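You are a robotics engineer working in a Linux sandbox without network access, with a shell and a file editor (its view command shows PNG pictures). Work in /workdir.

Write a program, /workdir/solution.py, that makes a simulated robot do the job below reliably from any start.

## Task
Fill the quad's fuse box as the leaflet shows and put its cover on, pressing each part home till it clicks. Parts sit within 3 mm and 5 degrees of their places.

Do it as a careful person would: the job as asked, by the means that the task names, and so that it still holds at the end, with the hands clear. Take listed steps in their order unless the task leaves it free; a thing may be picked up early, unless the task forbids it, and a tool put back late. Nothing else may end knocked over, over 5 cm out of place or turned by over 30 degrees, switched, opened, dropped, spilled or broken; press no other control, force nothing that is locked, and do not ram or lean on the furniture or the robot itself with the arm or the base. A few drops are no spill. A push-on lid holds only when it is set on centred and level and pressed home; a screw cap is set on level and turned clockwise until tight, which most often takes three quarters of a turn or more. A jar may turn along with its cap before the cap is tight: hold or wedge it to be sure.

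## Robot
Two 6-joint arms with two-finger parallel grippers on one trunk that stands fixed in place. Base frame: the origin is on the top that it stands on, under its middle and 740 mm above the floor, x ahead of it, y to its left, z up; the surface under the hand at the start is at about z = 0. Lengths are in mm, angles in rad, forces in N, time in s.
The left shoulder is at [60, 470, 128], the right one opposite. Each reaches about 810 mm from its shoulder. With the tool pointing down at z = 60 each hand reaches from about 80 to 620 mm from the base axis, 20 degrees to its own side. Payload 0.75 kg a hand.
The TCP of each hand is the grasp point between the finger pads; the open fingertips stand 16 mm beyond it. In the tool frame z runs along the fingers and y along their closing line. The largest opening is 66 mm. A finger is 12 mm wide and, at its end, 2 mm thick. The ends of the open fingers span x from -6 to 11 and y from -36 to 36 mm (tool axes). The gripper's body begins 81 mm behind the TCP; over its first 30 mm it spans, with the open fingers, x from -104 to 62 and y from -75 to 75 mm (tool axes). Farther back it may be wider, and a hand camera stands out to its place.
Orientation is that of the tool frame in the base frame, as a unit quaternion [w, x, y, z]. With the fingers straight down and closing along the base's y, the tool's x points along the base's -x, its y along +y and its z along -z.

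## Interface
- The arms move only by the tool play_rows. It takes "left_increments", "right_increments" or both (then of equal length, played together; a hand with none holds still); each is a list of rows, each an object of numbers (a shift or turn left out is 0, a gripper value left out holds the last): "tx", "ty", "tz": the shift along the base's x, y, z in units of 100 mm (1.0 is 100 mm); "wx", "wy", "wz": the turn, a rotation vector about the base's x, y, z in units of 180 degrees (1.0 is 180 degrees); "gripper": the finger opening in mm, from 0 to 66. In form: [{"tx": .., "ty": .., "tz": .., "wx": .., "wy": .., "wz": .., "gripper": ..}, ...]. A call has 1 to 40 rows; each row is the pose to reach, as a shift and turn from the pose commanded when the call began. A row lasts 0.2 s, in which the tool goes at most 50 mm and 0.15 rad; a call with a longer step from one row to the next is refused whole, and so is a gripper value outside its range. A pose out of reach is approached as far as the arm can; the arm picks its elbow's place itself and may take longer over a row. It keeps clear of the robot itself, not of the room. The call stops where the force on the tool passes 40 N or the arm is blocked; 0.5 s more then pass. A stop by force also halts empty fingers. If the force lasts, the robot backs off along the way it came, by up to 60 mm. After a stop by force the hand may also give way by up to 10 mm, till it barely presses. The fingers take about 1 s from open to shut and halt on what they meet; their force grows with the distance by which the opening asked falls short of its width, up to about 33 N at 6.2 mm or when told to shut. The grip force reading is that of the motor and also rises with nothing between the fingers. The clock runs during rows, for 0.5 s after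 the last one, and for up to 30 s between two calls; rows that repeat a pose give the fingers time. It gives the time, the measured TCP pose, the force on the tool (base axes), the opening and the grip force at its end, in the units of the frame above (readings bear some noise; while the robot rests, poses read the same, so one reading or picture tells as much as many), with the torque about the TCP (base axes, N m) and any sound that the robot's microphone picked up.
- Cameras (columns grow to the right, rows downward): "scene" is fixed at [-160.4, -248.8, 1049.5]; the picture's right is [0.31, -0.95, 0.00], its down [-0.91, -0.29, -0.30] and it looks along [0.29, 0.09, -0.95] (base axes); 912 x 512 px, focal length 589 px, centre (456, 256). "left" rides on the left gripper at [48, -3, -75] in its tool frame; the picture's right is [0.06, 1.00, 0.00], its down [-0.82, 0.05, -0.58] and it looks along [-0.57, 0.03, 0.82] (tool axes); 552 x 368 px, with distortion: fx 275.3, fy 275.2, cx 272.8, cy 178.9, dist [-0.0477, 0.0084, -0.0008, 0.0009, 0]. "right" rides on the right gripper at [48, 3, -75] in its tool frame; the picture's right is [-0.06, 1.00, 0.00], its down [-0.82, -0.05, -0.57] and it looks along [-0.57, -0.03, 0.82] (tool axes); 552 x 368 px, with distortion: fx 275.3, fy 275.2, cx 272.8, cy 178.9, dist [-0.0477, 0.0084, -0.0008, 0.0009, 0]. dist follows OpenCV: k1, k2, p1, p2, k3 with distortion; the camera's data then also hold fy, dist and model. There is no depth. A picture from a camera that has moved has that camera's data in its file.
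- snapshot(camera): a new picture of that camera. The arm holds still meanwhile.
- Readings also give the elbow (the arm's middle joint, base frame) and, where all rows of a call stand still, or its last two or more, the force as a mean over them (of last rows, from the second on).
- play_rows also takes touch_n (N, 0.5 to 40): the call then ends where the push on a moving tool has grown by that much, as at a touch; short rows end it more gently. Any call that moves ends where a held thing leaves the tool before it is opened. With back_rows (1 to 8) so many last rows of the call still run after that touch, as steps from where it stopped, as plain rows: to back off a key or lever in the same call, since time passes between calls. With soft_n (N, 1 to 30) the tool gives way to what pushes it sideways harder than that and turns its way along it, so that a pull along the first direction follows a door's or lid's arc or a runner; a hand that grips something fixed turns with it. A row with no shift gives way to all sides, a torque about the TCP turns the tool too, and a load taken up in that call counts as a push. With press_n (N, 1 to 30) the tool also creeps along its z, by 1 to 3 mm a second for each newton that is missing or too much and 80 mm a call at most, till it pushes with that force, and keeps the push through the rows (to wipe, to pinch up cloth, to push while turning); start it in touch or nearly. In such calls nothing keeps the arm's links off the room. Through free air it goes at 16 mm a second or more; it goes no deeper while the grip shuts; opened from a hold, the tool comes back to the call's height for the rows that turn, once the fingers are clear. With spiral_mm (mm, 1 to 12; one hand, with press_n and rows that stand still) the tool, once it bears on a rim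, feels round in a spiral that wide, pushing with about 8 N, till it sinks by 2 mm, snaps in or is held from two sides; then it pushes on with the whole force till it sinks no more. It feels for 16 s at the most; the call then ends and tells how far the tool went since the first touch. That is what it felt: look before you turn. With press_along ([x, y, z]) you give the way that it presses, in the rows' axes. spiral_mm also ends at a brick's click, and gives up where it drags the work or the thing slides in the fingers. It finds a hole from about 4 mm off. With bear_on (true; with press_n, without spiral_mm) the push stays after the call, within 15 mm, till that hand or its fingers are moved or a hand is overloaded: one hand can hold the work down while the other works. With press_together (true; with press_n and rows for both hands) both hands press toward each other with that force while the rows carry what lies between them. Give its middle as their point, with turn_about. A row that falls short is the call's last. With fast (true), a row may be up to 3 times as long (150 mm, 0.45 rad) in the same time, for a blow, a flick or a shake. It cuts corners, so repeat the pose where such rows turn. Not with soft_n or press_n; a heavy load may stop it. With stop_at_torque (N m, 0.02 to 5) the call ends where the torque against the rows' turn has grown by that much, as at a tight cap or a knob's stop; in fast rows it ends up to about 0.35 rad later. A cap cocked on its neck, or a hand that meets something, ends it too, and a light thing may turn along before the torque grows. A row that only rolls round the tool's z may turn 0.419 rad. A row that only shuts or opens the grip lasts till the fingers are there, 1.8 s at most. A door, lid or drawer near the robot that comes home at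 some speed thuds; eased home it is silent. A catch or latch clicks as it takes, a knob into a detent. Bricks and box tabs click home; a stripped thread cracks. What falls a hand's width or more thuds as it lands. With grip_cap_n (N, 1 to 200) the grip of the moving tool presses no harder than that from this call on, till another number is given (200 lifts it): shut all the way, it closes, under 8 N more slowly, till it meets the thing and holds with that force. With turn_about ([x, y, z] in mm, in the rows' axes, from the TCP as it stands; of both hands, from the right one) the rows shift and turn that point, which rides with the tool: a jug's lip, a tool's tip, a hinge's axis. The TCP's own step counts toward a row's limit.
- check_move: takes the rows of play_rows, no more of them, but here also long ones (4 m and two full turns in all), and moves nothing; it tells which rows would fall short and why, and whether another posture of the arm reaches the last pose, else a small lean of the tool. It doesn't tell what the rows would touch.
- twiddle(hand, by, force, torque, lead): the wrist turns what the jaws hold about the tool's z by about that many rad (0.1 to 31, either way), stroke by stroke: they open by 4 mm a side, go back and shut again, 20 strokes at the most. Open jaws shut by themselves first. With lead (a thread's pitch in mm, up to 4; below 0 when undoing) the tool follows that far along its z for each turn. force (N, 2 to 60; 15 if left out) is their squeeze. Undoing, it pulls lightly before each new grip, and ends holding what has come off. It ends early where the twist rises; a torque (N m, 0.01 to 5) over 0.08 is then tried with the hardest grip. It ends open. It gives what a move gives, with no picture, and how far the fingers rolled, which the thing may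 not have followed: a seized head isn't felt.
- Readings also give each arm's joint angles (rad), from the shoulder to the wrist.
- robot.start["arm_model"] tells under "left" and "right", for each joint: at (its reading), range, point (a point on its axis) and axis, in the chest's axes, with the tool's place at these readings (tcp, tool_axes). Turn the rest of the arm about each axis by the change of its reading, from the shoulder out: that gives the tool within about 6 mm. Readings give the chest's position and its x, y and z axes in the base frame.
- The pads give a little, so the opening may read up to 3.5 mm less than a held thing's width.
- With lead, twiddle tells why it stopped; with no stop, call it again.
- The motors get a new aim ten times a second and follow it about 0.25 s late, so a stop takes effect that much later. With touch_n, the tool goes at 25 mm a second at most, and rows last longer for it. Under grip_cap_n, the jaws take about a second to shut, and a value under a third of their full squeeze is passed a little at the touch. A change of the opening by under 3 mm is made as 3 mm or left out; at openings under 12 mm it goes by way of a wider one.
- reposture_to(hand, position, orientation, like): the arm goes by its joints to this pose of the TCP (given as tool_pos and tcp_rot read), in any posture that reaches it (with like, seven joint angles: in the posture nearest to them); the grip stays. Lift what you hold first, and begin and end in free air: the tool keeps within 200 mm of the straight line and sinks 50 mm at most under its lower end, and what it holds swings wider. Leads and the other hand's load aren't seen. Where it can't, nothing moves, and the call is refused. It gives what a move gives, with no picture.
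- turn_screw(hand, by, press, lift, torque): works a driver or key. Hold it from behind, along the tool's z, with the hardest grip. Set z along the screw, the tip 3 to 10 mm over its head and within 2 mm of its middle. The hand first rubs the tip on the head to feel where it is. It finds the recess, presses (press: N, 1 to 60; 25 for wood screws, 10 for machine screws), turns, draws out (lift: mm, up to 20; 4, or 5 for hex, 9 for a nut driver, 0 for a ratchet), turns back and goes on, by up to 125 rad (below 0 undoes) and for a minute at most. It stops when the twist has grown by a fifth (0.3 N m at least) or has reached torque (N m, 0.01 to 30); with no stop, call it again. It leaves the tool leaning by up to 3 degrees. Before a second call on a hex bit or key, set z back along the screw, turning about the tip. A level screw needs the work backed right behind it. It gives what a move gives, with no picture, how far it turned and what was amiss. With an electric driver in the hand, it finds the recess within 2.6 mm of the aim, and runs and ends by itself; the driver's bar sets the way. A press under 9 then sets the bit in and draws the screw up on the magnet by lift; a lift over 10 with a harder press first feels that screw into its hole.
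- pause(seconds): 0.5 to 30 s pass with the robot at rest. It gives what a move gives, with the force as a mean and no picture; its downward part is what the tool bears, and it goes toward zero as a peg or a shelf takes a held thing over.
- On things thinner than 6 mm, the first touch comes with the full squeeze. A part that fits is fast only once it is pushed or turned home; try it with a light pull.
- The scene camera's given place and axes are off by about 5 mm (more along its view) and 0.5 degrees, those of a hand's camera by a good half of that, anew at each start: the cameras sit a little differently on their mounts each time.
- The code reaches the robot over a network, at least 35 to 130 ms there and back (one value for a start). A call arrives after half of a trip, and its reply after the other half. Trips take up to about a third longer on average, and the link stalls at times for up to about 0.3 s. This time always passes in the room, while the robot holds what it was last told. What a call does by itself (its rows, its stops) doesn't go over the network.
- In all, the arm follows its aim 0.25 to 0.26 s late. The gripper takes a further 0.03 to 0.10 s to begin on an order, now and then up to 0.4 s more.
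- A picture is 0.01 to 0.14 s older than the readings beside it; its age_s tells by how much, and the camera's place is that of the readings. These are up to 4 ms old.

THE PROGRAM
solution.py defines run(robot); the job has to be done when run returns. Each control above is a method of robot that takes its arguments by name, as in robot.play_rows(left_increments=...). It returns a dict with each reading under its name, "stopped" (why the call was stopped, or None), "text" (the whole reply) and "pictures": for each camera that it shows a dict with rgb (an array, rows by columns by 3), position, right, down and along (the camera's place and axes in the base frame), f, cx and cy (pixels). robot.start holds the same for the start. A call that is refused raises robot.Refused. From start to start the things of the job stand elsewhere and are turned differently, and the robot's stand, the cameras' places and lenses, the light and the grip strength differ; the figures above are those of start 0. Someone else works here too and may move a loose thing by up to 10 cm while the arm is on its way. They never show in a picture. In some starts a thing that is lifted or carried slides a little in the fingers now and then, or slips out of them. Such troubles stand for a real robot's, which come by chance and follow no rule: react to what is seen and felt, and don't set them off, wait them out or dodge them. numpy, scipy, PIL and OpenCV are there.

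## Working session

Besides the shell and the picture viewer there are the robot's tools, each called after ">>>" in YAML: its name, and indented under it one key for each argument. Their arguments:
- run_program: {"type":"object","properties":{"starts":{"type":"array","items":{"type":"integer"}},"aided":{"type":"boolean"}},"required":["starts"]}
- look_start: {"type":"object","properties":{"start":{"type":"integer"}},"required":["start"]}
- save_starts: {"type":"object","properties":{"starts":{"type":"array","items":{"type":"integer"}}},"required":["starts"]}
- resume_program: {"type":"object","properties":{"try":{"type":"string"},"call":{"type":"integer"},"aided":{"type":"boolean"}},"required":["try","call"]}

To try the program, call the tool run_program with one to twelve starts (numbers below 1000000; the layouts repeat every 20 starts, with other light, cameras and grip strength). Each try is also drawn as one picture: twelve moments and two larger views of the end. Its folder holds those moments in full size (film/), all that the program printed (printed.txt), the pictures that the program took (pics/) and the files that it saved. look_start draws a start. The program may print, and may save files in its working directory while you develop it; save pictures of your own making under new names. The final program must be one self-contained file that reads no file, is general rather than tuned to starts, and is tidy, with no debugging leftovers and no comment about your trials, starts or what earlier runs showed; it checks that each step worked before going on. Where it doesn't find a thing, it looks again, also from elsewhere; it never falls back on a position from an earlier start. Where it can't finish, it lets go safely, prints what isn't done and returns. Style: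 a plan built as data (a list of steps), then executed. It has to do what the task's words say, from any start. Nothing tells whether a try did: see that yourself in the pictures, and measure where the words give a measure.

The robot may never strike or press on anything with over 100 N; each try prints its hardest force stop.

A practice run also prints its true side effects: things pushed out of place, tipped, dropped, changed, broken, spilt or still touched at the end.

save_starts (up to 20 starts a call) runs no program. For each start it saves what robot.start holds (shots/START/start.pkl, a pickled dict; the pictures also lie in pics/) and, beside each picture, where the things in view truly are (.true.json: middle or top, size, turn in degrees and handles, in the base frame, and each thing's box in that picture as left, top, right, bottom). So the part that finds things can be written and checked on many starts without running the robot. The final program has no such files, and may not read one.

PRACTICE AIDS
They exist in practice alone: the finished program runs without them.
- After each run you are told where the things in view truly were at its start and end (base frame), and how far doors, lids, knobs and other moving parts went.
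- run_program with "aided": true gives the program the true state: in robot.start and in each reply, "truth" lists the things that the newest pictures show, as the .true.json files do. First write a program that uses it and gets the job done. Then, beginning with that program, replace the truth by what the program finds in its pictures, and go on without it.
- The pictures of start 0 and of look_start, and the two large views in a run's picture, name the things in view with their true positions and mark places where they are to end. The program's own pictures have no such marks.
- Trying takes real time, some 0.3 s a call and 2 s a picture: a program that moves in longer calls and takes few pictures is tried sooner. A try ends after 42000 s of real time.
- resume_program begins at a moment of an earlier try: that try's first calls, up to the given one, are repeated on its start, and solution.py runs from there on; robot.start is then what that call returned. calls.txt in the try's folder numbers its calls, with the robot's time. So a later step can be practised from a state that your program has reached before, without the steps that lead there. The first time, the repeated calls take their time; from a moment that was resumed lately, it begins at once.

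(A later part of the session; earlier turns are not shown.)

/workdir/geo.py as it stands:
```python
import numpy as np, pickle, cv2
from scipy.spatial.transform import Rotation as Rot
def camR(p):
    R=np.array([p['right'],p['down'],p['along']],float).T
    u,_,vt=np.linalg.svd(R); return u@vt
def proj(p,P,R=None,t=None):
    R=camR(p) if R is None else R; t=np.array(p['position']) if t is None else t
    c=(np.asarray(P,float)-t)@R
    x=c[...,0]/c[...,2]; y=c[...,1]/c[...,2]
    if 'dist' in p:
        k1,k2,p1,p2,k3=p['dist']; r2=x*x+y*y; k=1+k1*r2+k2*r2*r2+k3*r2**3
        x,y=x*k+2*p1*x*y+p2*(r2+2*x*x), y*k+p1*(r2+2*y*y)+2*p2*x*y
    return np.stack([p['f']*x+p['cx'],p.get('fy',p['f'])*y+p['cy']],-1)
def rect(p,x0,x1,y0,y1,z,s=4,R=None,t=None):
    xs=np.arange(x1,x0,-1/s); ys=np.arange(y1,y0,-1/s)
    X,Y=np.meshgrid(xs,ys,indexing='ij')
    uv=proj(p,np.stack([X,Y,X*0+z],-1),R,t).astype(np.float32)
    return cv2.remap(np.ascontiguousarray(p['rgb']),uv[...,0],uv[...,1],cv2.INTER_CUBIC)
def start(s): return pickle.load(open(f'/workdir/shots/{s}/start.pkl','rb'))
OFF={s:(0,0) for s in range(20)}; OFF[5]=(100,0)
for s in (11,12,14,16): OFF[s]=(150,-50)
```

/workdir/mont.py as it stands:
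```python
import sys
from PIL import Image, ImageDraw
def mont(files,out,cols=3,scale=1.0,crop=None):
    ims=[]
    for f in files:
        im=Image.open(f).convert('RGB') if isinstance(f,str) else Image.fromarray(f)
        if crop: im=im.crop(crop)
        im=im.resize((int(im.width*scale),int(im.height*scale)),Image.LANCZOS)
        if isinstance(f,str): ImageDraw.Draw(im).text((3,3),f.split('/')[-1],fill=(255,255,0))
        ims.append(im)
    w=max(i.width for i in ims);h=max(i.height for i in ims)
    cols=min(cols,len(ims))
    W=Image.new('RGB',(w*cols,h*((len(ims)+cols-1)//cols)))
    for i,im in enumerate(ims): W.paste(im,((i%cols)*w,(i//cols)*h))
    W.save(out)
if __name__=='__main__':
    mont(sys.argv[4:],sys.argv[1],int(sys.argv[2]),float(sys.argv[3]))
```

```bash
cd /workdir; cat src/c_shapes.py src/d_arm.py
```

```text
# ---------------------------------------------------------------- the things' shapes

WOOD, TAN, STEEL, BLACK = (145, 122, 92), (168, 125, 72), (120, 115, 106), (66, 63, 61)
BRASS, PAPER, GLASS = (150, 122, 68), (215, 205, 190), (127, 123, 115)
COLOURS = {"red": (184, 60, 57), "yellow": (232, 190, 60), "blue": (77, 105, 173),
           "orange": (245, 135, 65), "green": (78, 157, 85), "white": (240, 228, 205)}


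def bench(x, y, z):
    return [block(x, y, (z - 0.1, z), WOOD, PAINT)]


# The box's frame lies in the middle of its top, with the label row on its -x side.
FUSE_WAYS = {"red": 71.0, "yellow": 53.0, "blue": 35.0, "orange": 17.0, "green": -1.0}
RELAY_WAYS = (-29.0, -63.0)
LEDGE, PLATE, BOX_HEIGHT, RACK_HEIGHT, COVER_HEIGHT = 18.0, 30.0, 33.0, 19.0, 46.5
RELAY_PINS = ((-7.95, 0, 4.6, 2.05), (0, 8.4, 4.6, 2.05), (0, -8.4, 4.6, 2.05), (8.55, 0, 2.05, 4.6))
SLOTS = np.array([(x, y, 5.4, 2.05) for y in FUSE_WAYS.values() for x in (-8.5, 8.5)]
                 + [(x, y + dy, a, b) for y in RELAY_WAYS for x, dy, a, b in RELAY_PINS])
BOX = ([block(22, 84, (-LEDGE, 0), BLACK, "foot"), block(24.8, 86.5, (-PLATE, -LEDGE), BLACK, "top side"),
        block((-47, 45.4), 107.4, (-BOX_HEIGHT, -PLATE), STEEL, PAINT)] + bench(62, 115, -BOX_HEIGHT)
       + [block((-41.7, -28), (y - 8, y + 8), (-PLATE, 0.1 - PLATE), COLOURS[name], "foot")
          for name, y in FUSE_WAYS.items()]
       + [block((-39.8, -29.9), (y - 15.5, y + 15.5), (-PLATE, 0.1 - PLATE), PAPER, "foot") for y in RELAY_WAYS]
       + [block((x - a + rim, x + a - rim), (y - b + rim, y + b - rim), (0, 0.01 + rim / 100), colour, PAINT)
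          for x, y, a, b in SLOTS for rim, colour in ((0, BRASS), (1.05, (45, 35, 20)))])


# A part's frame lies in the middle of its body's underside, so that it meets the way's when home.
def fuse(colour):
    return [block(14.55, 4.4, (18.9, 21.4), colour, "foot side"), block(14.4, 3.35, (0, 18.9), colour, "top")]


BLADES = [block((x - 4, x + 4), 0.4, (-12.7, 0), STEEL, "top") for x in (-8.5, 8.5)]
RELAY = [block(13.65, 13.65, (2.5, 24.8), (151, 149, 150)), block(14, 14, (0, 2.5), BLACK, PAINT),
         block((-13.6, -9), 13.6, (24.8, 24.9), PAPER, PAINT)]


def seated(body):
    """A part among others in the box: its top is lit and its sides lie in the shade."""
    low, high, colour, _ = body[0]
    dark = tuple(0.35 * np.array(colour) + 0.65 * np.array(BLACK))
    return [Block(low * (1, 1, 0), high, dark, "foot side"),
            Block(np.r_[low[:2], high[2]], high + (0, 0, 0.01), colour, PAINT)] + body[2:]


FUSE_RACK = [block(24, 116, (-RACK_HEIGHT, 0), TAN, "foot side")] + bench(48, 128, -RACK_HEIGHT)
RELAY_RACK = [block(24, 51, (-RACK_HEIGHT, 0), TAN, "foot side")] + bench(42, 66, -RACK_HEIGHT)
FUSE_PLACES, RELAY_PLACES = (-100, -60, -20, 20, 60, 100), (-29, 29)
COVER = [block(25, 87, (0, COVER_HEIGHT), GLASS)]
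CROWN, RIM = ring(25, 87, COVER_HEIGHT), ring(25.3, 88, 2)

# The middle between the fingertips' ends, in the tool's frame.
TIP = shift(3.65, 0, 16.2)
DOWN = frame(np.diag([-1.0, 1.0, -1.0]))


def finger_outline(side, opening):
    """Tip corners and a far point on each long edge of a finger, in the frame of the tips."""
    points = np.array([(11.05, 14.7, -30.2), (4.95, 1.9, 0), (4.95, -0.1, 0), (-4.95, -0.1, 0), (-15.75, 2.9, -30.2)])
    points[:, 1] = side * (points[:, 1] + opening / 2)
    return points


def finger_mask(view, tips, opening, grow=3):
    mask = np.zeros((view.height, view.width), np.float32)
    for side in (-1, 1):
        outer, a, b, c, inner = finger_outline(side, opening)
        line = np.array([a + 1.6 * (outer - a), outer, (a + outer) / 2, a, b, c, inner, c + 1.8 * (inner - c)])
        pixels = view.project(tips, line)
        edge = 0 if side < 0 else view.width
        corners = np.r_[pixels, [(pixels[-1, 0], view.height), (edge, view.height), (edge, pixels[0, 1])]]
        cv2.fillPoly(mask, [np.round(corners).astype(np.int32)], 1.0)
    return cv2.dilate(mask, np.ones((2 * grow + 1, 2 * grow + 1), np.uint8))


def find_fingers(view, guess, opening):
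    """The frame of the fingertips as this camera sees it, and how well it fits."""
    lines, signs = [], []
    for side in (-1, 1):
        outer, a, b, c, inner = finger_outline(side, opening)
        for start, end, sign in ((b, c, 1), (a, outer, -1), (c, inner, 1)):
            lines.append(line_points(start, start + 0.9 * (end - start), 2.0, 1.2))
            signs += [sign * side] * len(lines[-1][0])
    edges = join(*lines)
    outward = 2 * edge_frames(view, guess, *edges)[2] * np.array(signs)[:, None]
    light = np.log(cv2.GaussianBlur(view.rgb.mean(2), (0, 0), 1.2) + 10)
    offsets = grid_of((11, 0.8), (8, 0.8), (13, 1))
    pixels = view.project(guess, edges[0] + offsets[:, None])
    score = np.minimum(sample(light, pixels + outward) - sample(light, pixels - outward), 0.5).sum(1)
    pose = guess @ shift(*offsets[score.argmax()])
    for reach in (4, 2):
        marks = edge_marks(view, pose, edges, reach, floor=2.5)
        pose, misfit = fit_pose(view, pose, marks, guess, [6, 6, 6, 0.003, 0.003, 0.003], reach / 3)
    return pose, support(marks, misfit, 0.7)


def slot_marks(view, pose, reach, blocks):
    """Finds the brass rim of each free slot near the place where the box's pose puts it."""
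    light = view.rgb[..., 0] * 0.7 + view.rgb[..., 1] * 0.3
    eye, found = inv(pose)[:3, 3], []

    def window(half):
        return np.stack(np.meshgrid(np.arange(-half[0], half[0] + 0.1, 0.5),
                                    np.arange(-half[1], half[1] + 0.1, 0.5)), -1)

    def patch(local, size, soft):
        return np.prod(special.erf((size - local) / soft) + special.erf((size + local) / soft), -1) / 4

    for x, y, a, b in SLOTS:
        corners = np.array([(x + i * (a + 0.8), y + j * (b + 0.8), 0) for i in (-1, 0, 1) for j in (-1, 1)])
        if hidden(eye, corners, blocks).any() or sample(view.mask, view.project(pose, corners)).max() > 0.5:
            continue
        centre, along_x, along_y = view.project(pose, [(x, y, 0), (x + 1, y, 0), (x, y + 1, 0)])
        stretch = np.c_[along_x - centre, along_y - centre]
        half = np.ceil(np.abs(stretch) @ [a + 1.3, b + 1.3] + 1).astype(int)
        if not view.inside(np.array([centre - half, centre + half])).all() or abs(np.linalg.det(stretch)) < 0.3:
            continue
        back = np.linalg.inv(stretch)
        local, soft, size = window(half) @ back.T, 1.06 * np.linalg.norm(back, axis=1), np.array([a, b])
        template = (patch(local, size, soft) - 1.65 * patch(local, size - 1.05, soft)).astype(np.float32)
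        score = cv2.matchTemplate(sample(light, centre + window(half + reach)), template, cv2.TM_CCOEFF_NORMED)
        i, j = np.add(np.unravel_index(score[1:-1, 1:-1].argmax(), np.subtract(score.shape, 2)), 1)
        if score[i, j] > 0.6:
            top = np.array([j + vertex(*score[i, j - 1:j + 2]), i + vertex(*score[i - 1:i + 2, j])])
            found.append((x, y, 0, *(centre + top / 2 - reach), 6 * score[i, j] ** 4))
    found = np.repeat(np.array(found).reshape(-1, 6), 2, 0)
    return found[:, :3], found[:, 3:5], np.tile(np.eye(2), (len(found) // 2, 1)), found[:, 5]


def track(view, pose, prior, spread, blocks, floor=4.0, slots=False):
    """Fits a shape's edges to a picture, from a pose that is a few pixels off. Gives their support too."""
    for reach in (5, 3, 2):
        marks = edge_marks(view, pose, block_edges(view, pose, blocks, 2.2), reach, floor)
        if slots:
            marks = join(marks, slot_marks(view, pose, reach, blocks))
        pose, misfit = fit_pose(view, pose, marks, prior, spread, reach / 3)
    return pose, support(marks, misfit)


def glare(view):
    """A mask of the spots where the clear cover mirrors a lamp."""
    light = view.rgb.min(2)
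    return cv2.dilate((light > max(205, 1.7 * np.median(light))).astype(np.float32), np.ones((9, 9), np.uint8))


def match_rim(view, pose, spread):
    """Finds the pose, within about that spread, that puts the cover's red rim on thin red lines."""
    red = view.rgb @ REDNESS
    ridge = np.clip((cv2.GaussianBlur(red, (0, 0), 1.5) - cv2.GaussianBlur(red, (0, 0), 5)) * 60 / view.rgb.mean(), 0, 1)

    def scorer_for(best, blur):
        pixels = view.project(best, RIM[0])
        points = RIM[0][view.inside(pixels, 8) & (sample(view.mask, pixels) < 0.5)]
        image = cv2.GaussianBlur(ridge, (0, 0), blur) * max(1, blur / 2)
        if len(points) < 20:
            return None
        return lambda poses: sample(image, view.pixels(points @ poses[:, :3, :3].transpose(0, 2, 1) + poses[:, None, :3, 3]),
                                    cv2.BORDER_CONSTANT).mean(1)

    return climb(pose, spread, (7, 4, 1.5), scorer_for)[0]


def track_cover(view, pose, prior, spread, rim=True):
    """Fits the cover by its top's edges and its rim; the support is that of the worse of the two."""
    view = view.without(glare(view))
    for reach in (5, 4, 2.5):
        sets = [edge_marks(view, pose, CROWN, reach, 1.8)] + [edge_marks(view, pose, RIM, reach, 0.6, True)] * rim
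        pose, misfit = fit_pose(view, pose, join(*sets), prior, spread, reach / 3)
    return pose, min(map(support, sets, np.split(misfit, [len(sets[0][0])])))


def through_cover(view, pose):
    """The picture of what lies under the cover, with its haze taken out."""
    clear = view.without(np.maximum(glare(view), 1 - shade(view, pose, [block(20, 84, (46, COVER_HEIGHT), None)], 0)))
    haze = np.median(view.rgb[clear.mask < 0.5], 0) if clear.mask.min() < 0.5 else 0
    clear.rgb = np.clip((view.rgb - haze) * 2.5 + 0.8 * haze, 0, 255).astype(np.float32)
    return clear


def read_colours(view, pose):
    """Tells which fuse stands at each place of the rack, if all are in view."""
    spots = grid_of((9, 1.5), (2, 1), (0, 1)) + np.array([(0, y, 21.4) for y in FUSE_PLACES])[:, None]
    pixels = view.project(pose, spots)
    if not view.inside(pixels).all() or sample(view.mask, pixels).max() > 0.5:
        return None
    seen, known = tones(np.median(sample(view.rgb, pixels), 1)), tones(list(COLOURS.values()))
    cost = (((seen - seen.mean(0))[:, None] - (known - known.mean(0))) ** 2).sum(2)
    return {FUSE_PLACES[i]: list(COLOURS)[j] for i, j in zip(*optimize.linear_sum_assignment(cost))}


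def shade(view, pose, blocks, grow=2):
    """A mask of what these blocks cover."""
    mask = np.zeros((view.height, view.width), np.float32)
    for low, high, *_ in blocks:
        pixels = view.project(pose, list(itertools.product(*zip(low, high))))
        cv2.fillConvexPoly(mask, cv2.convexHull(np.round(pixels).astype(np.int32)), 1.0)
    return cv2.dilate(mask, np.ones((2 * grow + 1, 2 * grow + 1), np.uint8))


# ---------------------------------------------------------------- the arms

class Stuck(Exception):
    """A step didn't work out."""


class Slipped(Stuck):
    """The part has left the fingers."""


class Lost(Stuck):
    """A thing isn't where it was thought to be."""

    def __init__(self, thing):
        super().__init__(f"the {thing.name} isn't where it was seen")
        self.thing = thing


def between(start, goal):
    """The shift and the turn, in the base's axes, that lead from one pose to another."""
    return np.r_[goal[:3, 3] - start[:3, 3], Rotation.from_matrix(goal[:3, :3] @ start[:3, :3].T).as_rotvec()]


def advanced(pose, way):
    return frame(Rotation.from_rotvec(way[3:]).as_matrix() @ pose[:3, :3], pose[:3, 3] + way[:3])


def row_of(way):
    return dict(zip(("tx", "ty", "tz", "wx", "wy", "wz"), (way / np.repeat([100, np.pi], 3)).tolist()))


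class Hand:
    """One arm, steered in joint space so that the friction's dead band can be allowed for.

    All poses are in the frame of the readings; `tips` is where the hand's camera sees the
    fingertips in the tool's frame, so that fingers and things share the camera's errors.
    """

    GIVE = np.array([2.5, 2.5, 2.0, 3.0, 3.0, 3.0]) / 1e6  # rad for each N mm on a joint

    def __init__(self, robot, side):
        self.robot, self.side, start = robot, side, robot.start
        model = start["arm_model"][side]
        chest = frame(np.array(start["chest axes"]).T, start["chest position"])
        self.used = [i for i, axis in enumerate(model["axis"]) if np.linalg.norm(axis) > 0.5]
        axes = np.array(model["axis"])[self.used] @ chest[:3, :3].T
        self.axes = axes / np.linalg.norm(axes, axis=1, keepdims=True)
        self.pivots = place(chest, np.array(model["point"])[self.used])
        self.zero = np.array(model["at"])[self.used]
        self.rest = chest @ frame(Rotation.from_matrix(np.array(model["tool_axes"]).T).as_matrix(), model["tcp"])
        self.shoulder = self.pivots[1]
        self.outward = np.sign(self.shoulder[1])
        self.take(start)
        self.command, self.slack = self.joints, np.zeros(6)
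        self.mount = inv(View(start["pictures"][side]).pose) @ self.pose
        self.tips, self.sounds, self.least_opening, self.touching = TIP, [], 0.0, False

    def take(self, reply):
        self.reply = reply
        self.pose = reading_pose(reply, self.side)
        self.opening = reply[self.side + "_opening"]
        self.force = np.array(reply.get(self.side + "_mean force", reply[self.side + "_force"]), float)
        self.joints = self.solve(self.pose, np.array(reply[self.side + "_joint angles"])[self.used])

    def chain(self, joints):
        """The tool's pose at these joint angles and its Jacobian."""
        pose, lines = np.eye(4), []
        turns = Rotation.from_rotvec(self.axes * (joints - self.zero)[:, None]).as_matrix()
        for axis, pivot, rot in zip(self.axes, self.pivots, turns):
            lines.append((pose[:3, :3] @ axis, place(pose, pivot)))
            pose = pose @ frame(rot, pivot - rot @ pivot)
        pose = pose @ self.rest
        axes, pivots = np.array(lines).transpose(1, 0, 2)
        return pose, np.c_[np.cross(axes, pose[:3, 3] - pivots), axes].T

    def solve(self, pose, joints):
        scale = np.repeat([1, 200], 3)
        for _ in range(30):
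            now, jacobian = self.chain(joints)
            error, jacobian = between(now, pose) * scale, jacobian * scale[:, None]
            if np.abs(error).max() < 0.005:
                break
            step = np.linalg.solve(jacobian.T @ jacobian + 4 * np.eye(6), jacobian.T @ error)
            joints = joints + step / max(1, np.abs(step).max() / 0.3)
        return joints

    def reaches(self, *poses):
        origin = self.chain(self.command)[0]
        rows = [row_of(between(origin, pose)) for pose in poses]
        return "would fall short" not in self.robot.check_move(**{self.side + "_increments": rows})["text"]

    def band(self, joints):
        """How far friction keeps each joint behind its command."""
        wrist = place(self.chain(joints)[0], (0, 0, -150))
        reach = np.linalg.norm((wrist - self.shoulder)[:2])
        return np.array([2.6, 4 + 0.029 * reach, 6, 2, 2.5, 3.5]) / 1000

    def play(self, commands, grip=None):
        """Plays joint commands as rows; a stop is a fault unless a touch is expected."""
        origin, rows, last = self.chain(self.command)[0], [], np.zeros(6)
        for command in commands:
            goal = between(origin, self.chain(command)[0])
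            count = int(max(np.linalg.norm((goal - last)[:3]) / 48, np.linalg.norm((goal - last)[3:]) / 0.14)) + 1
            rows += [row_of(last + part * (goal - last)) for part in np.arange(1, count + 1) / count]
            last = goal
        if grip is not None:
            rows[0]["gripper"] = float(grip)
        self.take(self.robot.play_rows(**{self.side + "_increments": rows}))
        self.command, stopped = commands[-1], self.reply["stopped"]
        self.sounds += [self.reply["heard"]] if self.reply.get("heard") else []
        if stopped:
            self.command, self.slack = self.joints, np.zeros(6)
        if self.opening < self.least_opening:
            self.least_opening = 0.0
            raise Slipped("it slipped out of the fingers")
        if stopped and not self.touching:
            raise Stuck(stopped)

    @property
    def load(self):
        """The part of the joints' lag that isn't friction."""
        return self.command - self.joints - self.slack

    def follow(self, poses, grip=None, push=(0, 0, 0)):
        """Takes the tool through these poses, each joint led by its dead band, adding a push in N."""
        joints, commands = self.joints, []
        load = self.load + self.GIVE * (self.chain(joints)[1][:3].T @ push)
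        for pose in poses:
            goal = self.solve(pose, joints)
            moving = ((goal - joints) * self.slack > 0) | (np.abs(goal - joints) > 0.0008)
            self.slack = np.where(moving, np.sign(goal - joints) * self.band(goal), self.slack)
            joints = np.where(moving, goal, joints)
            commands.append(joints + self.slack + load)
        self.play(commands, grip)

    def move(self, goal, grip=None, pace=35.0):
        """A straight move that eases in and out."""
        start, way = self.pose, between(self.pose, goal)
        count = min(30, int(np.ceil(1.5 * max(np.linalg.norm(way[:3]) / pace, np.linalg.norm(way[3:]) / 0.11))) + 1)
        parts = np.arange(1, count + 1) / count
        self.follow([advanced(start, way * part ** 2 * (3 - 2 * part)) for part in parts], grip)

    def settle(self, goal, within, below=1.5, tries=5):
        """Moves to the goal till the fingertips are that near to it, sideways and in height."""
        for _ in range(tries):
            self.move(goal, pace=15)
            miss = (self.pose @ self.tips - goal @ self.tips)[:3, 3]
            if np.linalg.norm(miss[:2]) < within and abs(miss[2]) < below:
                break

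    def relax(self, load):
        """Stays in place and stops pushing; load is what the joints bore in free air."""
        self.slack = np.zeros(6)
        self.play([self.joints + load] * 2)

    def grip(self, opening):
        self.least_opening = 0.0
        self.play([self.command], opening)

    def look(self):
        return View(self.robot.snapshot(camera=self.side)["pictures"][self.side])

    def fingers(self, view):
        return finger_mask(view, self.mount @ self.tips, self.opening)
```

```bash
cd /workdir; cat src/e_things.py; cat dev.py dbg.py data.py
```

```text
# ---------------------------------------------------------------- the things on the bench

# How far a pose may be off, in mm and rad.
LOOSE, NEAR, CLOSE = (18, 18, 12, 0.06, 0.06, 0.08), (4, 4, 4, 0.03, 0.03, 0.03), (1, 1, 1, 0.01, 0.01, 0.01)


def upright(pose, height):
    return shift(pose[0, 3], pose[1, 3], height) @ turn("z", np.degrees(np.arctan2(pose[1, 0], pose[0, 0])))


def tilt(pose):
    return np.degrees(np.arccos(np.clip(pose[2, 2], -1, 1)))


class Thing:
    """Something that stands on the bench, the parts that it bears, and its pose as each hand saw it."""

    turns = range(-90, 90, 10)

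    def __init__(self, name, blocks, height, parts=()):
        self.name, self.blocks, self.height, self.parts = name, blocks, height, dict(parts)
        self.guess, self.poses = None, {}

    def shape(self, parts=None):
        return self.blocks + [b for y, body in (parts or self.parts).items() for b in moved(body, y=y)]

    def pose(self, hand):
        return self.poses.get(hand.side, self.guess)

    def appraise(self, view, pose):
        """Improves a rough pose in a picture from afar, and scores it."""
        return match(view, pose, self.shape(), (6, 6, 6, 0.04, 0.04, 0.08), (5, 2.5))

    def search(self, view, prior, spread):
        return match(view, prior, self.shape(), spread)[0]

    def fit(self, view, pose, prior, spread):
        """The exact pose in a picture from near by, and its merit, which is above zero for a true fit."""
        pose, share = track(view, pose, prior, spread, self.shape())
        return pose, self.merit(share, fitness(view, pose, self.shape()))

    @staticmethod
    def merit(share, like):
        return share + like if share > 0.58 and like > 0.55 else -1.0


class Box(Thing):
    turns = range(-180, 180, 12)

    def fit(self, view, pose, prior, spread):
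        pose, share = track(view, pose, prior, spread, self.shape(), slots=True)
        return pose, self.merit(share, fitness(view, pose, self.shape()))

    def veiled(self):
        """The box as it shows through the cover: only by the parts in it."""
        thing = Thing(self.name, [BOX[0]._replace(skip=PAINT)], self.height, self.parts)
        thing.guess, thing.poses = self.guess, self.poses
        return thing


class FuseRack(Thing):
    colours = None

    def appraise(self, view, pose):
        pose, score = super().appraise(view, pose)
        colours = None if self.colours else read_colours(view, pose)
        if colours:
            score = max(score, fitness(view, pose, self.shape({y: fuse(COLOURS[name]) for y, name in colours.items()})))
        return pose, score

    def place_of(self, part):
        return next(y for y, name in self.colours.items() if name == part.colour)


class RelayRack(Thing):
    def place_of(self, part):
        return max(self.parts)

    def reversed(self, view, pose, y):
        """Whether this relay's white stripe, which marks its key, lies on the other side."""
        near, far = (np.median(sample(view.rgb, view.project(pose, grid_of((1, 1), (8, 1), (0, 1)) + (x, y, 24.8))))
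                     for x in (-11.3, 11.3))
        return far > 1.15 * near


class Cover(Thing):
    def place_of(self, part):
        return 0

    def search(self, view, prior, spread):
        rough = super().search(view, prior, spread) if spread is LOOSE else prior
        return match_rim(view, rough, (4, 8, 6, 0.07, 0.02, 0.03))

    def fit(self, view, pose, prior, spread):
        pose, share = track_cover(view, pose, prior, spread)
        return pose, share if share > 0.6 else -1.0


# prongs: how far a part goes into its seat; pad: the height on it at which the fingers hold it;
# opening: how wide they come down over it, from hover; extras: what shows of it once it is lifted.
Kind = namedtuple("Kind", "source prongs width pad opening hover extras")
FUSE_KIND = Kind("fuses", prongs=12.7, width=29, pad=15, opening=44, hover=60, extras=BLADES)
RELAY_KIND = Kind("relays", prongs=11, width=27.5, pad=16, opening=42, hover=60, extras=[])
COVER_KIND = Kind("cover", prongs=LEDGE, width=50, pad=34, opening=66, hover=90, extras=[])
Part = namedtuple("Part", "name kind colour body seat")

NOTES=[]
def _truth(job,hand,part):
    key=part.colour or part.name.split()[-1]
    tr=[t for t in hand.reply.get('truth',[]) or [] if key in t['name']]
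    return sorted(tr,key=lambda t:np.linalg.norm(t['centre']-hand.pose[:3,3]))[:1]
def _note(self,tag,*a):
    n=len(self.robot.log); P=lambda *x: print(n,' '.join(' '.join(map(str,x)).split()),file=LOG,flush=True)
    if tag=='see':
        thing,view,pose,merit,wide,prior=a
        P(f'see {thing.name} m {merit:.2f} w {wide[0]}',pd(inv(prior)@pose).round(1))
        draw(view,[(pose,CROWN),(pose,RIM)] if thing.name=='cover' else [(pose,thing.shape())],f'd{n:03d}_see')
        NOTES.append((n,tag,thing.name,view.pose@pose,view.pose@prior,merit,list(thing.parts),len(thing.blocks)==1,self.held))
    elif tag=='feel':
        part,view,pose,share,hand,afresh=a
        P(f'feel {part.name} s {share:.2f} {"F"*afresh}',pd(self.grasp@inv(hand.mount)@pose).round(1),hand.opening)
        draw(view,[(pose,CROWN),(pose,RIM)] if part.name=='cover' else [(pose,part.body+part.kind.extras)],f'd{n:03d}_feel')
        NOTES.append((n,tag,part.name,inv(hand.mount)@pose,self.held,share,self.grasp))
    elif tag=='shifted':
        view,pose,share,change=a; P(f'shifted s {share:.2f}',change[:3].round(1),np.degrees(change[3:]).round(1)); draw(view,[(pose,CROWN)],f'd{n:03d}_shift')
    elif tag=='survey':
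        thing,station,hits,number=a; P('survey',thing.name,station[0] and station[0].side,station[1],[(round(h[0]+.55,2),*h[2][:2,3].round().astype(int).tolist()) for h in hits if h[1]==number])
    elif tag in('colours','fault'):
        P(tag,*a)
        if tag=='fault': print(n,'FAULT',str(a[0])[:100])
    else:
        hand,part=a[:2]; Q=inv(self.box.pose(hand)@part.seat)@hand.pose@self.held; off,h=self.offset(part)
        P(tag,*([a[2].round(1)] if len(a)>2 else []),off.round(1),'h',h.round(1),pd(Q)[3:].round(1),hand.force.round(0),hand.reply.get('heard') or '',*[(t['centre'],t['tilt'],t['yaw']) for t in _truth(self,hand,part)],(hand.reply['stopped'] or '')[-90:])
        NOTES.append((n,tag,part.name,off,h,pd(Q),hand.force,hand.reply.get('heard')))
Job.note=_note
_play=Hand.play
def _play2(self,commands,grip=None):
    before=(self.command,self.joints)
    try: _play(self,commands,grip)
    finally: NOTES.append((len(self.robot.log),'play',self.side,*before,commands[-1],self.joints,self.slack,len(commands),self.touching,self.band(self.joints),self.reply['stopped']))
Hand.play=_play2
_run=run
def run(robot):
    global LOG
    LOG=open('notes.txt','w'); robot=Rec(robot)
    try: _run(robot)
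    finally: robot.save(); pickle.dump(NOTES,open('notes.pkl','wb')); print('cpu',round(os.times()[0]))


import pickle, os
np.set_printoptions(precision=2,suppress=True,linewidth=220)
class Rec:
    def __init__(s,robot): s.r=robot; s.start=robot.start; s.Refused=robot.Refused; s.log=[]
    def __getattr__(s,n):
        def f(**k):
            r=getattr(s.r,n)(**k); s.log.append((n,k,r)); return r
        return f
    def save(s): pickle.dump((s.start,s.log),open('log.pkl','wb'))
def draw(view,items,name,s=2):
    im=cv2.resize((255*(view.rgb/255.)**.75).astype(np.uint8),None,fx=s,fy=s,interpolation=cv2.INTER_CUBIC)
    for k,(pose,blocks) in enumerate(items):
        edges=block_edges(view,pose,blocks,2.5) if isinstance(blocks,list) else blocks
        here,al,n,_=edge_frames(view,pose,*edges)
        for p,a in zip(here,al):
            if abs(p).max()<2000: cv2.line(im,tuple((((p-a*1.+.5)*s-.5)*16).astype(int).tolist()),tuple((((p+a*1.+.5)*s-.5)*16).astype(int).tolist()),[(0,255,255),(255,0,255),(255,255,255)][k%3],1,cv2.LINE_AA,4)
    if name: cv2.imwrite(name+".jpg",im[...,::-1])
    return im
def pd(T):
    u=untwist(T); return np.r_[u[:3],np.degrees(u[3:])]
import pickle,glob,time,sys
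for f in sorted(glob.glob('/workdir/src/[a-z]_*.py')): exec(compile(open(f).read(),f,'exec'))
exec(open('/workdir/dbg.py').read())
from geo import OFF
from mont import mont
def load(run):
    """views of a run's log, in order"""
    start,log=pickle.load(open(f'/workdir/runs/{run}/log.pkl','rb'))
    tips={}
    for side in ('left','right'):
        v=View(start['pictures'][side]); tool=inv(v.pose)@reading_pose(start,side)
        P,s=find_fingers(v,tool@TIP,start[side+'_opening']); tips[side]=inv(tool)@P
    last=start; out=[]
    for i,(n,k,r) in enumerate(log):
        if n=='snapshot':
            side=k['camera']; v=View(r['pictures'][side]); v.side=side; v.truth=r.get('truth'); v.call=i
            if side=='scene': v.mask=np.zeros((v.height,v.width),np.float32)
            else:
                v.tool=inv(v.pose)@reading_pose(last,side); v.opening=last[side+'_opening']; v.tips=tips[side]; v.mask=finger_mask(v,v.tool@tips[side],v.opening); v.reply=last
            out.append(v)
        elif 'left_tool_pos' in r: last=r
    return out
```

```bash
cd /workdir; cat src/f_job.py
```

```text
# ---------------------------------------------------------------- the work

# Lookouts over the bench for either hand: how far ahead, how far to its own side, and the lean.
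LOOKOUTS = ((220, 250, 15), (220, 50, 0), (300, 450, 15), (380, 250, 15), (380, 50, 0))
# Where to feel for the slots when a part lands beside them, in mm from the first aim.
PROBES = ((0, 0), (0, 1), (0, -1), (1.3, -0.5), (1.3, 0.6), (-1.3, 0.6), (-1.3, -0.5), (0, -1.9), (0, 1.9))
LEANS = (0, 10, 15, 20, 25, 30, 35, -10)
TOUCH, HARDEST = 7.0, 35.0


class Job:
    def __init__(self, robot):
        self.robot = robot
        self.hands = [Hand(robot, "left"), Hand(robot, "right")]
        self.box = Box("fuse box", BOX, BOX_HEIGHT)
        self.sources = {
            "fuses": FuseRack("fuse rack", FUSE_RACK, RACK_HEIGHT, {y: fuse(None) for y in FUSE_PLACES}),
            "relays": RelayRack("relay rack", RELAY_RACK, RACK_HEIGHT, {y: RELAY for y in RELAY_PLACES}),
            "cover": Cover("cover", COVER + bench(40, 102, 0), 0)}
        self.views = {}
        self.hand = self.grasp = self.held = self.spot = None

    # ------------------------------------------------------------ getting about

    def prepare(self):
        for hand in self.hands:
            tips, _ = find_fingers(View(self.robot.start["pictures"][hand.side]), hand.mount @ TIP, hand.opening)
            hand.tips = inv(hand.mount) @ tips
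        self.clear()

    @staticmethod
    def lookout(hand, ahead, aside, lean):
        return (shift(ahead, aside * hand.outward, 330) @ turn("x", lean * hand.outward)
                @ turn("z", -90 * hand.outward) @ DOWN)

    def clear(self, but=None):
        """Takes the hands up and out to their own sides."""
        for hand in self.hands:
            rest = self.lookout(hand, 250, 400, 0)
            if hand is not but and np.linalg.norm((hand.pose - rest)[:3, 3]) > 40:
                hand.move(rest)

    def travel(self, goal, grip=None):
        self.clear(self.hand)
        self.hand.move(shift(z=15) @ goal, grip)
        self.hand.move(goal)

    def withdraw(self):
        """Takes the working hand straight up out of whatever it is at."""
        hand = self.hand
        if hand is not None and hand.pose[2, 3] < 200:
            hand.touching = True
            hand.move(shift(z=12) @ hand.pose, pace=8)
            hand.touching = False
            hand.move(shift(z=45) @ hand.pose, pace=15)

    # ------------------------------------------------------------ finding things

    def view_from(self, hand, lookout):
        if (hand, lookout) not in self.views:
            self.clear(hand)
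            if hand is None:
                view = View(self.robot.snapshot(camera="scene")["pictures"]["scene"])
            else:
                hand.move(self.lookout(hand, *lookout), 66)
                view = hand.look()
                view = view.without(hand.fingers(view))
            self.views[hand, lookout] = view
        return self.views[hand, lookout]

    def survey(self, thing):
        """Looks from one place after another till the pictures agree on where the thing stands."""
        others = [other for other in (self.box, *self.sources.values()) if other is not thing and other.guess is not None]
        stations = [(hand, lookout) for lookout in LOOKOUTS for hand in self.hands]
        if thing.guess is not None:
            self.views.clear()
            stations.sort(key=lambda one: np.linalg.norm(
                place(self.lookout(one[0], *one[1]), (-100, 0, 330)) - thing.guess[:3, 3]))
        hits = []
        for number, station in enumerate([(None, None)] + stations):
            view = self.view_from(*station)
            for other in others:
                pose, score = match(view, inv(view.pose) @ other.guess, other.shape(), LOOSE, (8, 4))
                if score > 0.55:
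                    view = view.without(shade(view, pose, [b for b in other.shape() if b.colour != WOOD], 1))
            for pose in sweep(view, thing.shape(), thing.height, thing.turns):
                pose, score = thing.appraise(view, pose)
                pose = upright(view.pose @ pose, thing.height)
                if score > 0.55 and all(np.linalg.norm((pose - other.guess)[:2, 3]) > 40 for other in others):
                    hits.append((score - 0.55, number, pose))
            self.note("survey", thing, station, hits, number)
            thing.guess, thing.poses = self.agreed(hits, thing.guess), {}
            if any(thing.guess is hit[2] for hit in hits):
                return
        raise Stuck(f"the {thing.name} is nowhere to be seen")

    @staticmethod
    def agreed(hits, otherwise):
        """The sighting that the pictures bear out well, and clearly better than any other."""
        def near(one, other):
            return np.linalg.norm((one[2] - other[2])[:2, 3]) < 50

        def evidence(hit):
            return sum({other[1]: other[0] for other in sorted(hits, key=lambda one: one[0]) if near(hit, other)}.values())

        if not hits:
            return otherwise
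        best = max(hits, key=lambda hit: evidence(hit) + hit[0] / 10)
        rival = max((evidence(hit) for hit in hits if not near(hit, best)), default=0)
        return best[2] if evidence(best) > max(0.24, rival + 0.12) else otherwise

    def see(self, thing, spread, view=None):
        """Updates the thing's pose from a picture of the working hand's camera."""
        hand = self.hand
        view = view or hand.look()
        view = view.without(hand.fingers(view))
        prior = inv(view.pose) @ thing.pose(hand)
        for wide in ([spread, LOOSE] if hand.side in thing.poses else [LOOSE]):
            starts = (prior, thing.search(view, prior, NEAR if wide is CLOSE else wide))
            pose, merit = max((thing.fit(view, start, prior, wide) for start in starts), key=lambda one: one[1])
            self.note("see", thing, view, pose, merit, wide, prior)
            if merit > 0 and tilt(view.pose @ pose) < 10:
                thing.poses[hand.side] = view.pose @ pose
                return view
        raise Lost(thing)

    def read_rack(self):
        """Looks along the fuse rack from its end to tell the fuses by their colours."""
        rack = self.sources["fuses"]
        self.hand = min(self.hands, key=lambda hand: np.linalg.norm(hand.shoulder - rack.guess[:3, 3]))
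        facing = np.sign(place(inv(rack.guess), self.hand.shoulder)[1])
        poses = (rack.guess @ shift(y=100 * facing, z=120) @ self.tool_over(facing, lean) for lean in LEANS)
        self.travel(next(filter(self.hand.reaches, poses), self.hand.pose), 66)
        view = self.hand.look()
        view = view.without(self.hand.fingers(view))
        pose = rack.search(view, inv(view.pose) @ rack.guess, LOOSE)
        colours = read_colours(view, pose)
        self.note("colours", colours)
        if colours is None:
            raise Lost(rack)
        rack.guess = upright(view.pose @ pose, rack.height)
        rack.parts = {y: fuse(COLOURS[name]) for y, name in colours.items()}
        self.see(rack, LOOSE, view)
        rack.colours = colours

    # ------------------------------------------------------------ picking a part up

    def tool_over(self, facing, lean):
        """The tool's pose with the pads on a frame's origin, closing along its x, looking against facing."""
        return turn("x", -lean * facing) @ turn("z", -90 * facing) @ DOWN @ shift(z=7) @ inv(self.hand.tips)

    def choose_grasp(self, part, origin):
        """Picks the hand, and its pose in the part's frame: as upright as the arm's reach allows."""
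        seat = self.box.guess @ part.seat
        for self.hand in sorted(self.hands, key=lambda hand: np.linalg.norm(hand.shoulder - origin[:3, 3])):
            facing = np.sign(place(inv(seat), self.hand.shoulder)[1])
            for lean in LEANS:
                self.grasp = shift(z=part.kind.pad) @ self.tool_over(facing, lean)
                poses = (origin @ shift(z=part.kind.hover), origin, seat, seat @ shift(y=-30 * facing, z=70))
                if self.hand.reaches(*[pose @ self.grasp for pose in poses]):
                    return
        raise Stuck("it is out of reach")

    def take(self, part):
        kind, source = part.kind, self.sources[part.kind.source]
        if source is self.sources["fuses"] and not source.colours:
            self.read_rack()
        y = source.place_of(part)
        self.choose_grasp(part, source.guess @ shift(y=y))
        hand = self.hand
        if kind is COVER_KIND:
            self.travel(self.box.pose(hand) @ part.seat @ shift(z=kind.prongs + 25) @ self.grasp, kind.opening)
            self.see(self.box, NEAR)
            self.withdraw()

        def over(height):
            return source.pose(hand) @ shift(y=y, z=height) @ self.grasp

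        self.travel(over(kind.hover), kind.opening)
        view = self.see(source, NEAR)
        if kind is RELAY_KIND and source.reversed(view, inv(view.pose) @ source.pose(hand), y):
            source.guess, source.poses = source.guess @ turn("z", 180), {}
            source.parts = {-at: body for at, body in source.parts.items()}
            raise Stuck("it stands the other way round")
        for height in (kind.hover, 35, 12):
            hand.settle(over(height), 1 + height / 20, 3)
            if height < kind.hover:
                self.see(source, NEAR)
        hand.settle(over(0), 0.8)
        hand.grip(0)
        if not -4.5 < hand.opening - kind.width < 1.5:
            hand.grip(kind.opening)
            raise Stuck("the fingers didn't close on it")
        hand.least_opening, self.held, self.spot = kind.width - 6, inv(self.grasp), y
        source.parts.pop(y, None)
        start, up = hand.pose, source.pose(hand)[:3, 2]
        for height in (8, 18, 62):
            hand.move(shift(*(height * up)) @ start, pace=15)
        self.feel(part, hand.look(), afresh=True)
        self.note("lifted", hand, part)

    def feel(self, part, view, afresh=False, low=False):
        """Updates where the part sits in the hand. Low in its seat, only its upper part shows."""
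        hand, prior = self.hand, self.hand.mount @ self.held
        spread = (1, 6, 6, 0.12, 0.012, 0.012) if afresh else (0.5, 1.5, 1.5, 0.04, 0.005, 0.005)
        if part.kind is COVER_KIND:
            pose, share = track_cover(view, match_rim(view, prior, spread) if afresh else prior, prior, spread, not low)
        else:
            if hand.side in self.box.poses:
                nearer = {y: body for y, body in self.box.parts.items() if (y - part.seat[1, 3]) * self.grasp[1, 0] > 0}
                blocks = [b for y, body in nearer.items() for b in moved(body, y=y)]
                view = view.without(shade(view, inv(view.pose) @ self.box.pose(hand), blocks))
            shape, pad = part.body + part.kind.extras * (not low), shift(z=part.kind.pad)
            starts = [prior @ pad @ shift(0, y, z) @ turn("x", degrees) @ inv(pad)
                      for y, z, degrees in grid_of(*[(3 * afresh, 3)] * 2, (8 * afresh, 8))]
            pose, share = max((track(view, start, prior, spread, shape) for start in starts), key=lambda one: one[1])
        self.note("feel", part, view, pose, share, hand, afresh)
        if share > (0.6 if afresh or low else 0.75):
            self.held = inv(hand.mount) @ pose
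        elif not afresh and not low:
            self.feel(part, view, afresh=True)
        else:
            raise Stuck("it doesn't show clearly in the fingers")

    # ------------------------------------------------------------ putting a part in

    def offset(self, part):
        """Where the held part's lowest point is from its seat: across, along and above."""
        pose = inv(self.box.pose(self.hand) @ part.seat) @ self.hand.pose @ self.held
        tip = place(pose, (0, 0, 0 if part.kind is COVER_KIND else -part.kind.prongs))
        return tip[:2], pose[2, 3]

    def over_seat(self, part, height, aim=(0, 0)):
        return self.box.pose(self.hand) @ part.seat @ shift(*aim, height) @ inv(self.held)

    def aim(self, part):
        """Brings the part down to just over its seat, looking at both on the way."""
        hand, kind = self.hand, part.kind
        self.travel(self.over_seat(part, kind.prongs + 48))
        for height, spread in ((48, NEAR), (28, NEAR), (12, NEAR), (5, CLOSE)):
            hand.settle(self.over_seat(part, kind.prongs + height), 0.5 + height / 12, 1 + height / 6, 3)
            view = hand.look()
            if kind is COVER_KIND:
                if height > 40:
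                    self.feel(part, view)
                elif self.shifted(view) is not None:
                    raise Stuck("it moved in the fingers")
                self.see(self.box.veiled(), spread, through_cover(view, hand.mount @ self.held))
            else:
                self.feel(part, view)
                self.see(self.box, spread, view.without(shade(view, hand.mount @ self.held, part.body + kind.extras)))
            self.note("hover", hand, part)

    def shifted(self, view):
        """By how many degrees the cover has tipped in the fingers, or None if it sits as it did."""
        prior = self.hand.mount @ self.held
        pose, share = track_cover(view, prior, prior, (0.1, 0.1, 0.3, 0.05, 0.002, 0.002), False)
        change = untwist(inv(prior) @ pose)
        self.note("shifted", view, pose, share, change)
        return None if share > 0.45 and abs(change[3]) < 0.015 and abs(change[2]) < 1 else np.degrees(change[3])

    def sink(self, part, aim, step, stalled):
        """One step down toward the seat; tells whether the part followed."""
        height, down = self.offset(part)[1], -self.box.pose(self.hand)[:3, 2]
        self.hand.follow([self.over_seat(part, height - step, aim)] * 3, push=down * 2.5 * stalled)
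        self.note("sink", self.hand, part, aim)
        return height - self.offset(part)[1] > min(0.4, 0.5 * max(step, 0.4))

    def enter(self, part):
        """Lowers the part into the mouth of its seat, feeling about for it where it lands beside it."""
        hand, probes, aim, followed, patience = self.hand, iter(PROBES), np.zeros(2), True, 0
        for _ in range(60):
            offset, height = self.offset(part)
            if height < part.kind.prongs - 4:
                return offset
            miss = np.linalg.norm((offset - aim) / (1.4, 1))
            if hand.force[2] > TOUCH and not followed:
                patience -= 1
                if patience < 0 or miss < 0.45:
                    aim, patience = np.array(next(probes, (np.nan, 0))), 2
                if np.isnan(aim[0]):
                    break
                followed = self.sink(part, aim, -0.3 * (hand.force[2] > TOUCH + 3), False)
            else:
                step = 1.5 if miss < 0.7 and hand.force[2] < TOUCH else 0.6
                followed = self.sink(part, aim, step, not followed and hand.force[2] < TOUCH)
        raise Stuck("it doesn't find its way in")

    def push_home(self, part, aim):
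        """Pushes on, yielding sideways to the seat, till there is a click."""
        hand, followed = self.hand, True
        for _ in range(45):
            offset, height = self.offset(part)
            if hand.sounds or hand.force[2] > HARDEST or hand.reply["stopped"] or height < -4:
                break
            aim = (aim + offset) / 2
            followed = self.sink(part, aim, 2 if followed and hand.force[2] < 5 else 1, not followed)
        return "snap" in hand.sounds

    def insert(self, part):
        hand = self.hand
        load, hand.sounds, hand.touching = hand.load, [], True
        try:
            aim = self.enter(part)
            view = hand.look()
            if part.kind is COVER_KIND:
                if self.shifted(view) is not None:
                    raise Stuck("it caught on the box's edge")
            else:
                self.feel(part, view, low=True)
                if self.offset(part)[1] > part.kind.prongs - 2:
                    raise Stuck("it caught beside its slots")
            clicked = self.push_home(part, aim)
        finally:
            hand.relax(load)
            hand.touching = False
        self.note("relaxed", hand, part)
        return clicked

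    def release(self, part):
        self.hand.grip(part.kind.opening)
        self.held = None
        self.withdraw()

    def fit(self, part):
        if self.held is None:
            self.take(part)
        self.aim(part)
        if not self.insert(part):
            raise Stuck("it doesn't click")
        self.release(part)
        if part.kind is not COVER_KIND:
            self.box.parts[part.seat[1, 3]] = seated(part.body)

    # ------------------------------------------------------------ trying again

    def attempt(self, action, *arguments):
        """Does a step, starting it over after a fault; tells what is wrong if it can't be done."""
        trouble = None
        for _ in range(5):
            try:
                if trouble:
                    self.recover(trouble)
                action(self, *arguments)
                return None
            except (Stuck, self.robot.Refused) as fault:
                trouble = fault
                self.note("fault", fault)
        return trouble

    def recover(self, trouble):
        if isinstance(trouble, Slipped):
            self.held = None
        self.withdraw()
        if isinstance(trouble, Lost) and self.held is None:
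            self.survey(trouble.thing)

    def find(self, name):
        self.survey(self.sources.get(name, self.box))


def plan():
    """The leaflet's steps, in its order."""
    fuses = [Part(name + " fuse", FUSE_KIND, name, fuse(COLOURS[name]), shift(y=FUSE_WAYS[name]))
             for name in ("yellow", "red", "green", "orange", "blue")]
    relays = [Part(name + " relay", RELAY_KIND, None, RELAY, shift(y=y)) for name, y in zip(("winch", "lamps"), RELAY_WAYS)]
    cover = Part("cover", COVER_KIND, None, COVER, shift(z=-LEDGE))
    return ([("get ready", Job.prepare)]
            + [("find the " + name, Job.find, name) for name in ("box", "fuses", "relays", "cover")]
            + [("fit the " + part.name, Job.fit, part) for part in fuses + relays + [cover]]
            + [("take the hands clear", Job.clear)])


def run(robot):
    job, steps = Job(robot), plan()
    for number, (_, *step) in enumerate(steps):
        trouble = job.attempt(*step)
        if trouble:
            print(f"Stopped: {trouble}. Not done:", ", ".join(left[0] for left in steps[number:]))
            return
    print("The fuse box is filled and covered.")
```

```bash
cd /workdir; ls runs; awk '$1>=255 && $1<=345' runs/015_start3/notes.txt | cut -c1-170 | head -90
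```

```text
002_start0
003_start0
003_start12
004_start0
005_start12
006_start1
006_start11
006_start14
006_start16
006_start2
006_start3
006_start4
006_start5
006_start6
006_start7
006_start8
006_start9
007_start12
007_start2
008_start2
009_start2
010_start16
010_start2
011_start16
012_start16
013_start16
014_start16
015_start3
255 sink [0.6 0.4] [0.6 0.4] h 5.2 [-0.1 -0.3 -0. ] [ 1. -1. 5.] ([129.0, -65.0, 44.0], 1, -90.0)
256 sink [0.6 0.4] [0.5 0.3] h 4.8 [-0. 0.2 0.1] [0. 1. 5.] ([129.0, -65.0, 44.0], 1, -90.0)
257 sink [0.6 0.4] [0.7 0.1] h 3.2 [-0.1 -0.2 -0.1] [ 1. -2. 9.] ([129.0, -65.0, 42.0], 1, -90.0)
258 sink [0.6 0.2] [0.5 0.2] h 3.1 [ 0.2 -0.1 -0.1] [-1. 6. 6.] ([129.0, -65.0, 42.0], 1, -90.0)
259 sink [0.6 0.2] [0.5 0.2] h 2.9 [-0.1 0.1 0.1] [ 1. -7. 6.] ([129.0, -65.0, 42.0], 1, -90.0)
260 sink [0.5 0.2] [0.6 0.3] h 2.4 [-0.2 0. -0. ] [-1. 4. 10.] ([129.0, -65.0, 41.0], 1, -90.0)
261 sink [0.6 0.2] [0.6 0.2] h 2.2 [ 0.2 -0. -0. ] [-1. 6. 12.] ([129.0, -65.0, 41.0], 1, -90.0)
262 sink [0.6 0.2] [0.7 0.2] h 1.6 [ 0.2 -0. -0. ] [ 1. -2. 5.] ([129.0, -65.0, 41.0], 1, -90.0)
263 sink [0.6 0.2] [0.6 0.1] h 1.5 [-0.5 -0.1 0.1] [ 2. -6. 10.] ([129.0, -65.0, 41.0], 1, -90.0)
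264 sink [0.6 0.2] [ 0.4 -0. ] h -1.5 [ 0.3 0. -0. ] [ 0. 5. 14.] snap ([128.0, -65.0, 38.0], 1, -90.0)
265 relaxed [ 0.4 -0. ] h -1.5 [ 0.3 0. -0. ] [ 1. -2. 6.] ([128.0, -65.0, 38.0], 0, -90.0)
284 fault it is out of reach
302 fault it is out of reach
313 see relay rack m 1.68 w 18 [-0.4 -5.2 -1.8 2.4 1. 0.1]
316 see relay rack m 1.71 w 4 [ 1.4 -0.4 2.3 -2.7 0.8 0.4]
320 see relay rack m 1.80 w 4 [ 0.5 -0.3 0.4 -0.3 0. -0.3]
326 feel winch relay s 0.82 F [-0.1 -0.2 -0.9 1.7 0. 0.1] 26.8
326 lifted [ -54.1 -167.1] h 47.2 [ 1.6 1.4 -5.8] [-1. 1. -4.] ([107.0, -278.0, 87.0], 0, -90.0)
330 feel winch relay s 0.76 [-0.3 -1.3 -0.3 -1.3 0.1 0. ] 26.8
330 see fuse box m 1.54 w 18 [-20.4 -22. 7.9 0.3 1.8 -5.9]
330 hover [19.7 22.8] h 52.3 [-3.2 -2. 5.6] [0. 2. 3.] ([149.0, -107.0, 99.0], 2, -84.0)
332 feel winch relay s 0.78 [-0.1 -1.2 -0.4 -1.1 0. 0. ] 26.8
332 see fuse box m 1.78 w 4 [-1.1 2.3 -6.5 0.2 -0.1 0.2]
332 hover [ 1.3 -2.2] h 44.8 [ 0.1 0.4 -0.1] [ 2. 3. -0.] ([129.0, -130.0, 86.0], 2, -90.0)
334 feel winch relay s 0.64 [-0.1 -1.2 -0.3 -0.8 0.2 0.2] 26.8
334 feel winch relay s 0.77 F [ 0.2 -0.1 -0.7 2.3 -0.6 0.3] 26.8
334 see fuse box m 1.79 w 4 [ 0.9 0.2 -0.8 -0.3 0.2 -0. ]
334 hover [-1. 1.4] h 24.5 [ 4. -0.8 0.8] [0. 0. 2.] ([126.0, -128.0, 65.0], 2, -89.0)
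337 feel winch relay s 0.74 [ 0.2 -0.5 -1. -0.5 -0.6 -0. ] 26.8
337 feel winch relay s 0.76 F [-0.1 -2.8 -2.4 -6.8 1.1 -1.4] 26.8
337 see fuse box m 1.76 w 1 [ 0.4 0.4 0.7 -0.1 0.1 -0.2]
337 hover [-0.5 -4.9] h 13.1 [-9.3 1.7 -1.6] [-2. -5. -1.] ([128.0, -128.0, 56.0], 2, -90.0)
338 sink [0. 0.] [-1. 0.1] h 13.2 [-0.1 0.4 0.3] [ 1. 4. -1.] ([127.0, -127.0, 57.0], 7, -88.0)
339 sink [0. 0.] [-0.1 -1.5] h 11.7 [-0.3 0.1 -0.1] [ 1. 3. -1.] ([128.0, -128.0, 55.0], 7, -89.0)
340 sink [0. 0.] [-0.6 1. ] h 12.5 [ 0.4 -0.3 0.3] [0. 0. 2.] ([127.0, -126.0, 56.0], 8, -88.0)
341 sink [0. 0.] [ 0.5 -0.3] h 10.8 [-0. -0.1 -0. ] [-1. -2. -0.] ([128.0, -127.0, 55.0], 7, -89.0)
342 sink [0. 0.] [ 0.7 -0.8] h 8.8 [-0.3 -0.1 0. ] [0. 0. 2.] ([128.0, -127.0, 52.0], 7, -89.0)
343 sink [0. 0.] [-1.2 -0. ] h 8.4 [-0.1 0.3 -0.1] [ 1. -0. 3.] ([127.0, -127.0, 52.0], 7, -89.0)
344 sink [0. 0.] [0.2 0.4] h 8.6 [0.1 0.2 0.1] [-1. -1. 7.] ([128.0, -126.0, 52.0], 7, -89.0)
345 sink [0. 0.] [0.5 1. ] h 8.5 [ 0.4 -0. 0. ] [ 0. -3. 14.] ([128.0, -126.0, 52.0], 7, -89.0)
```

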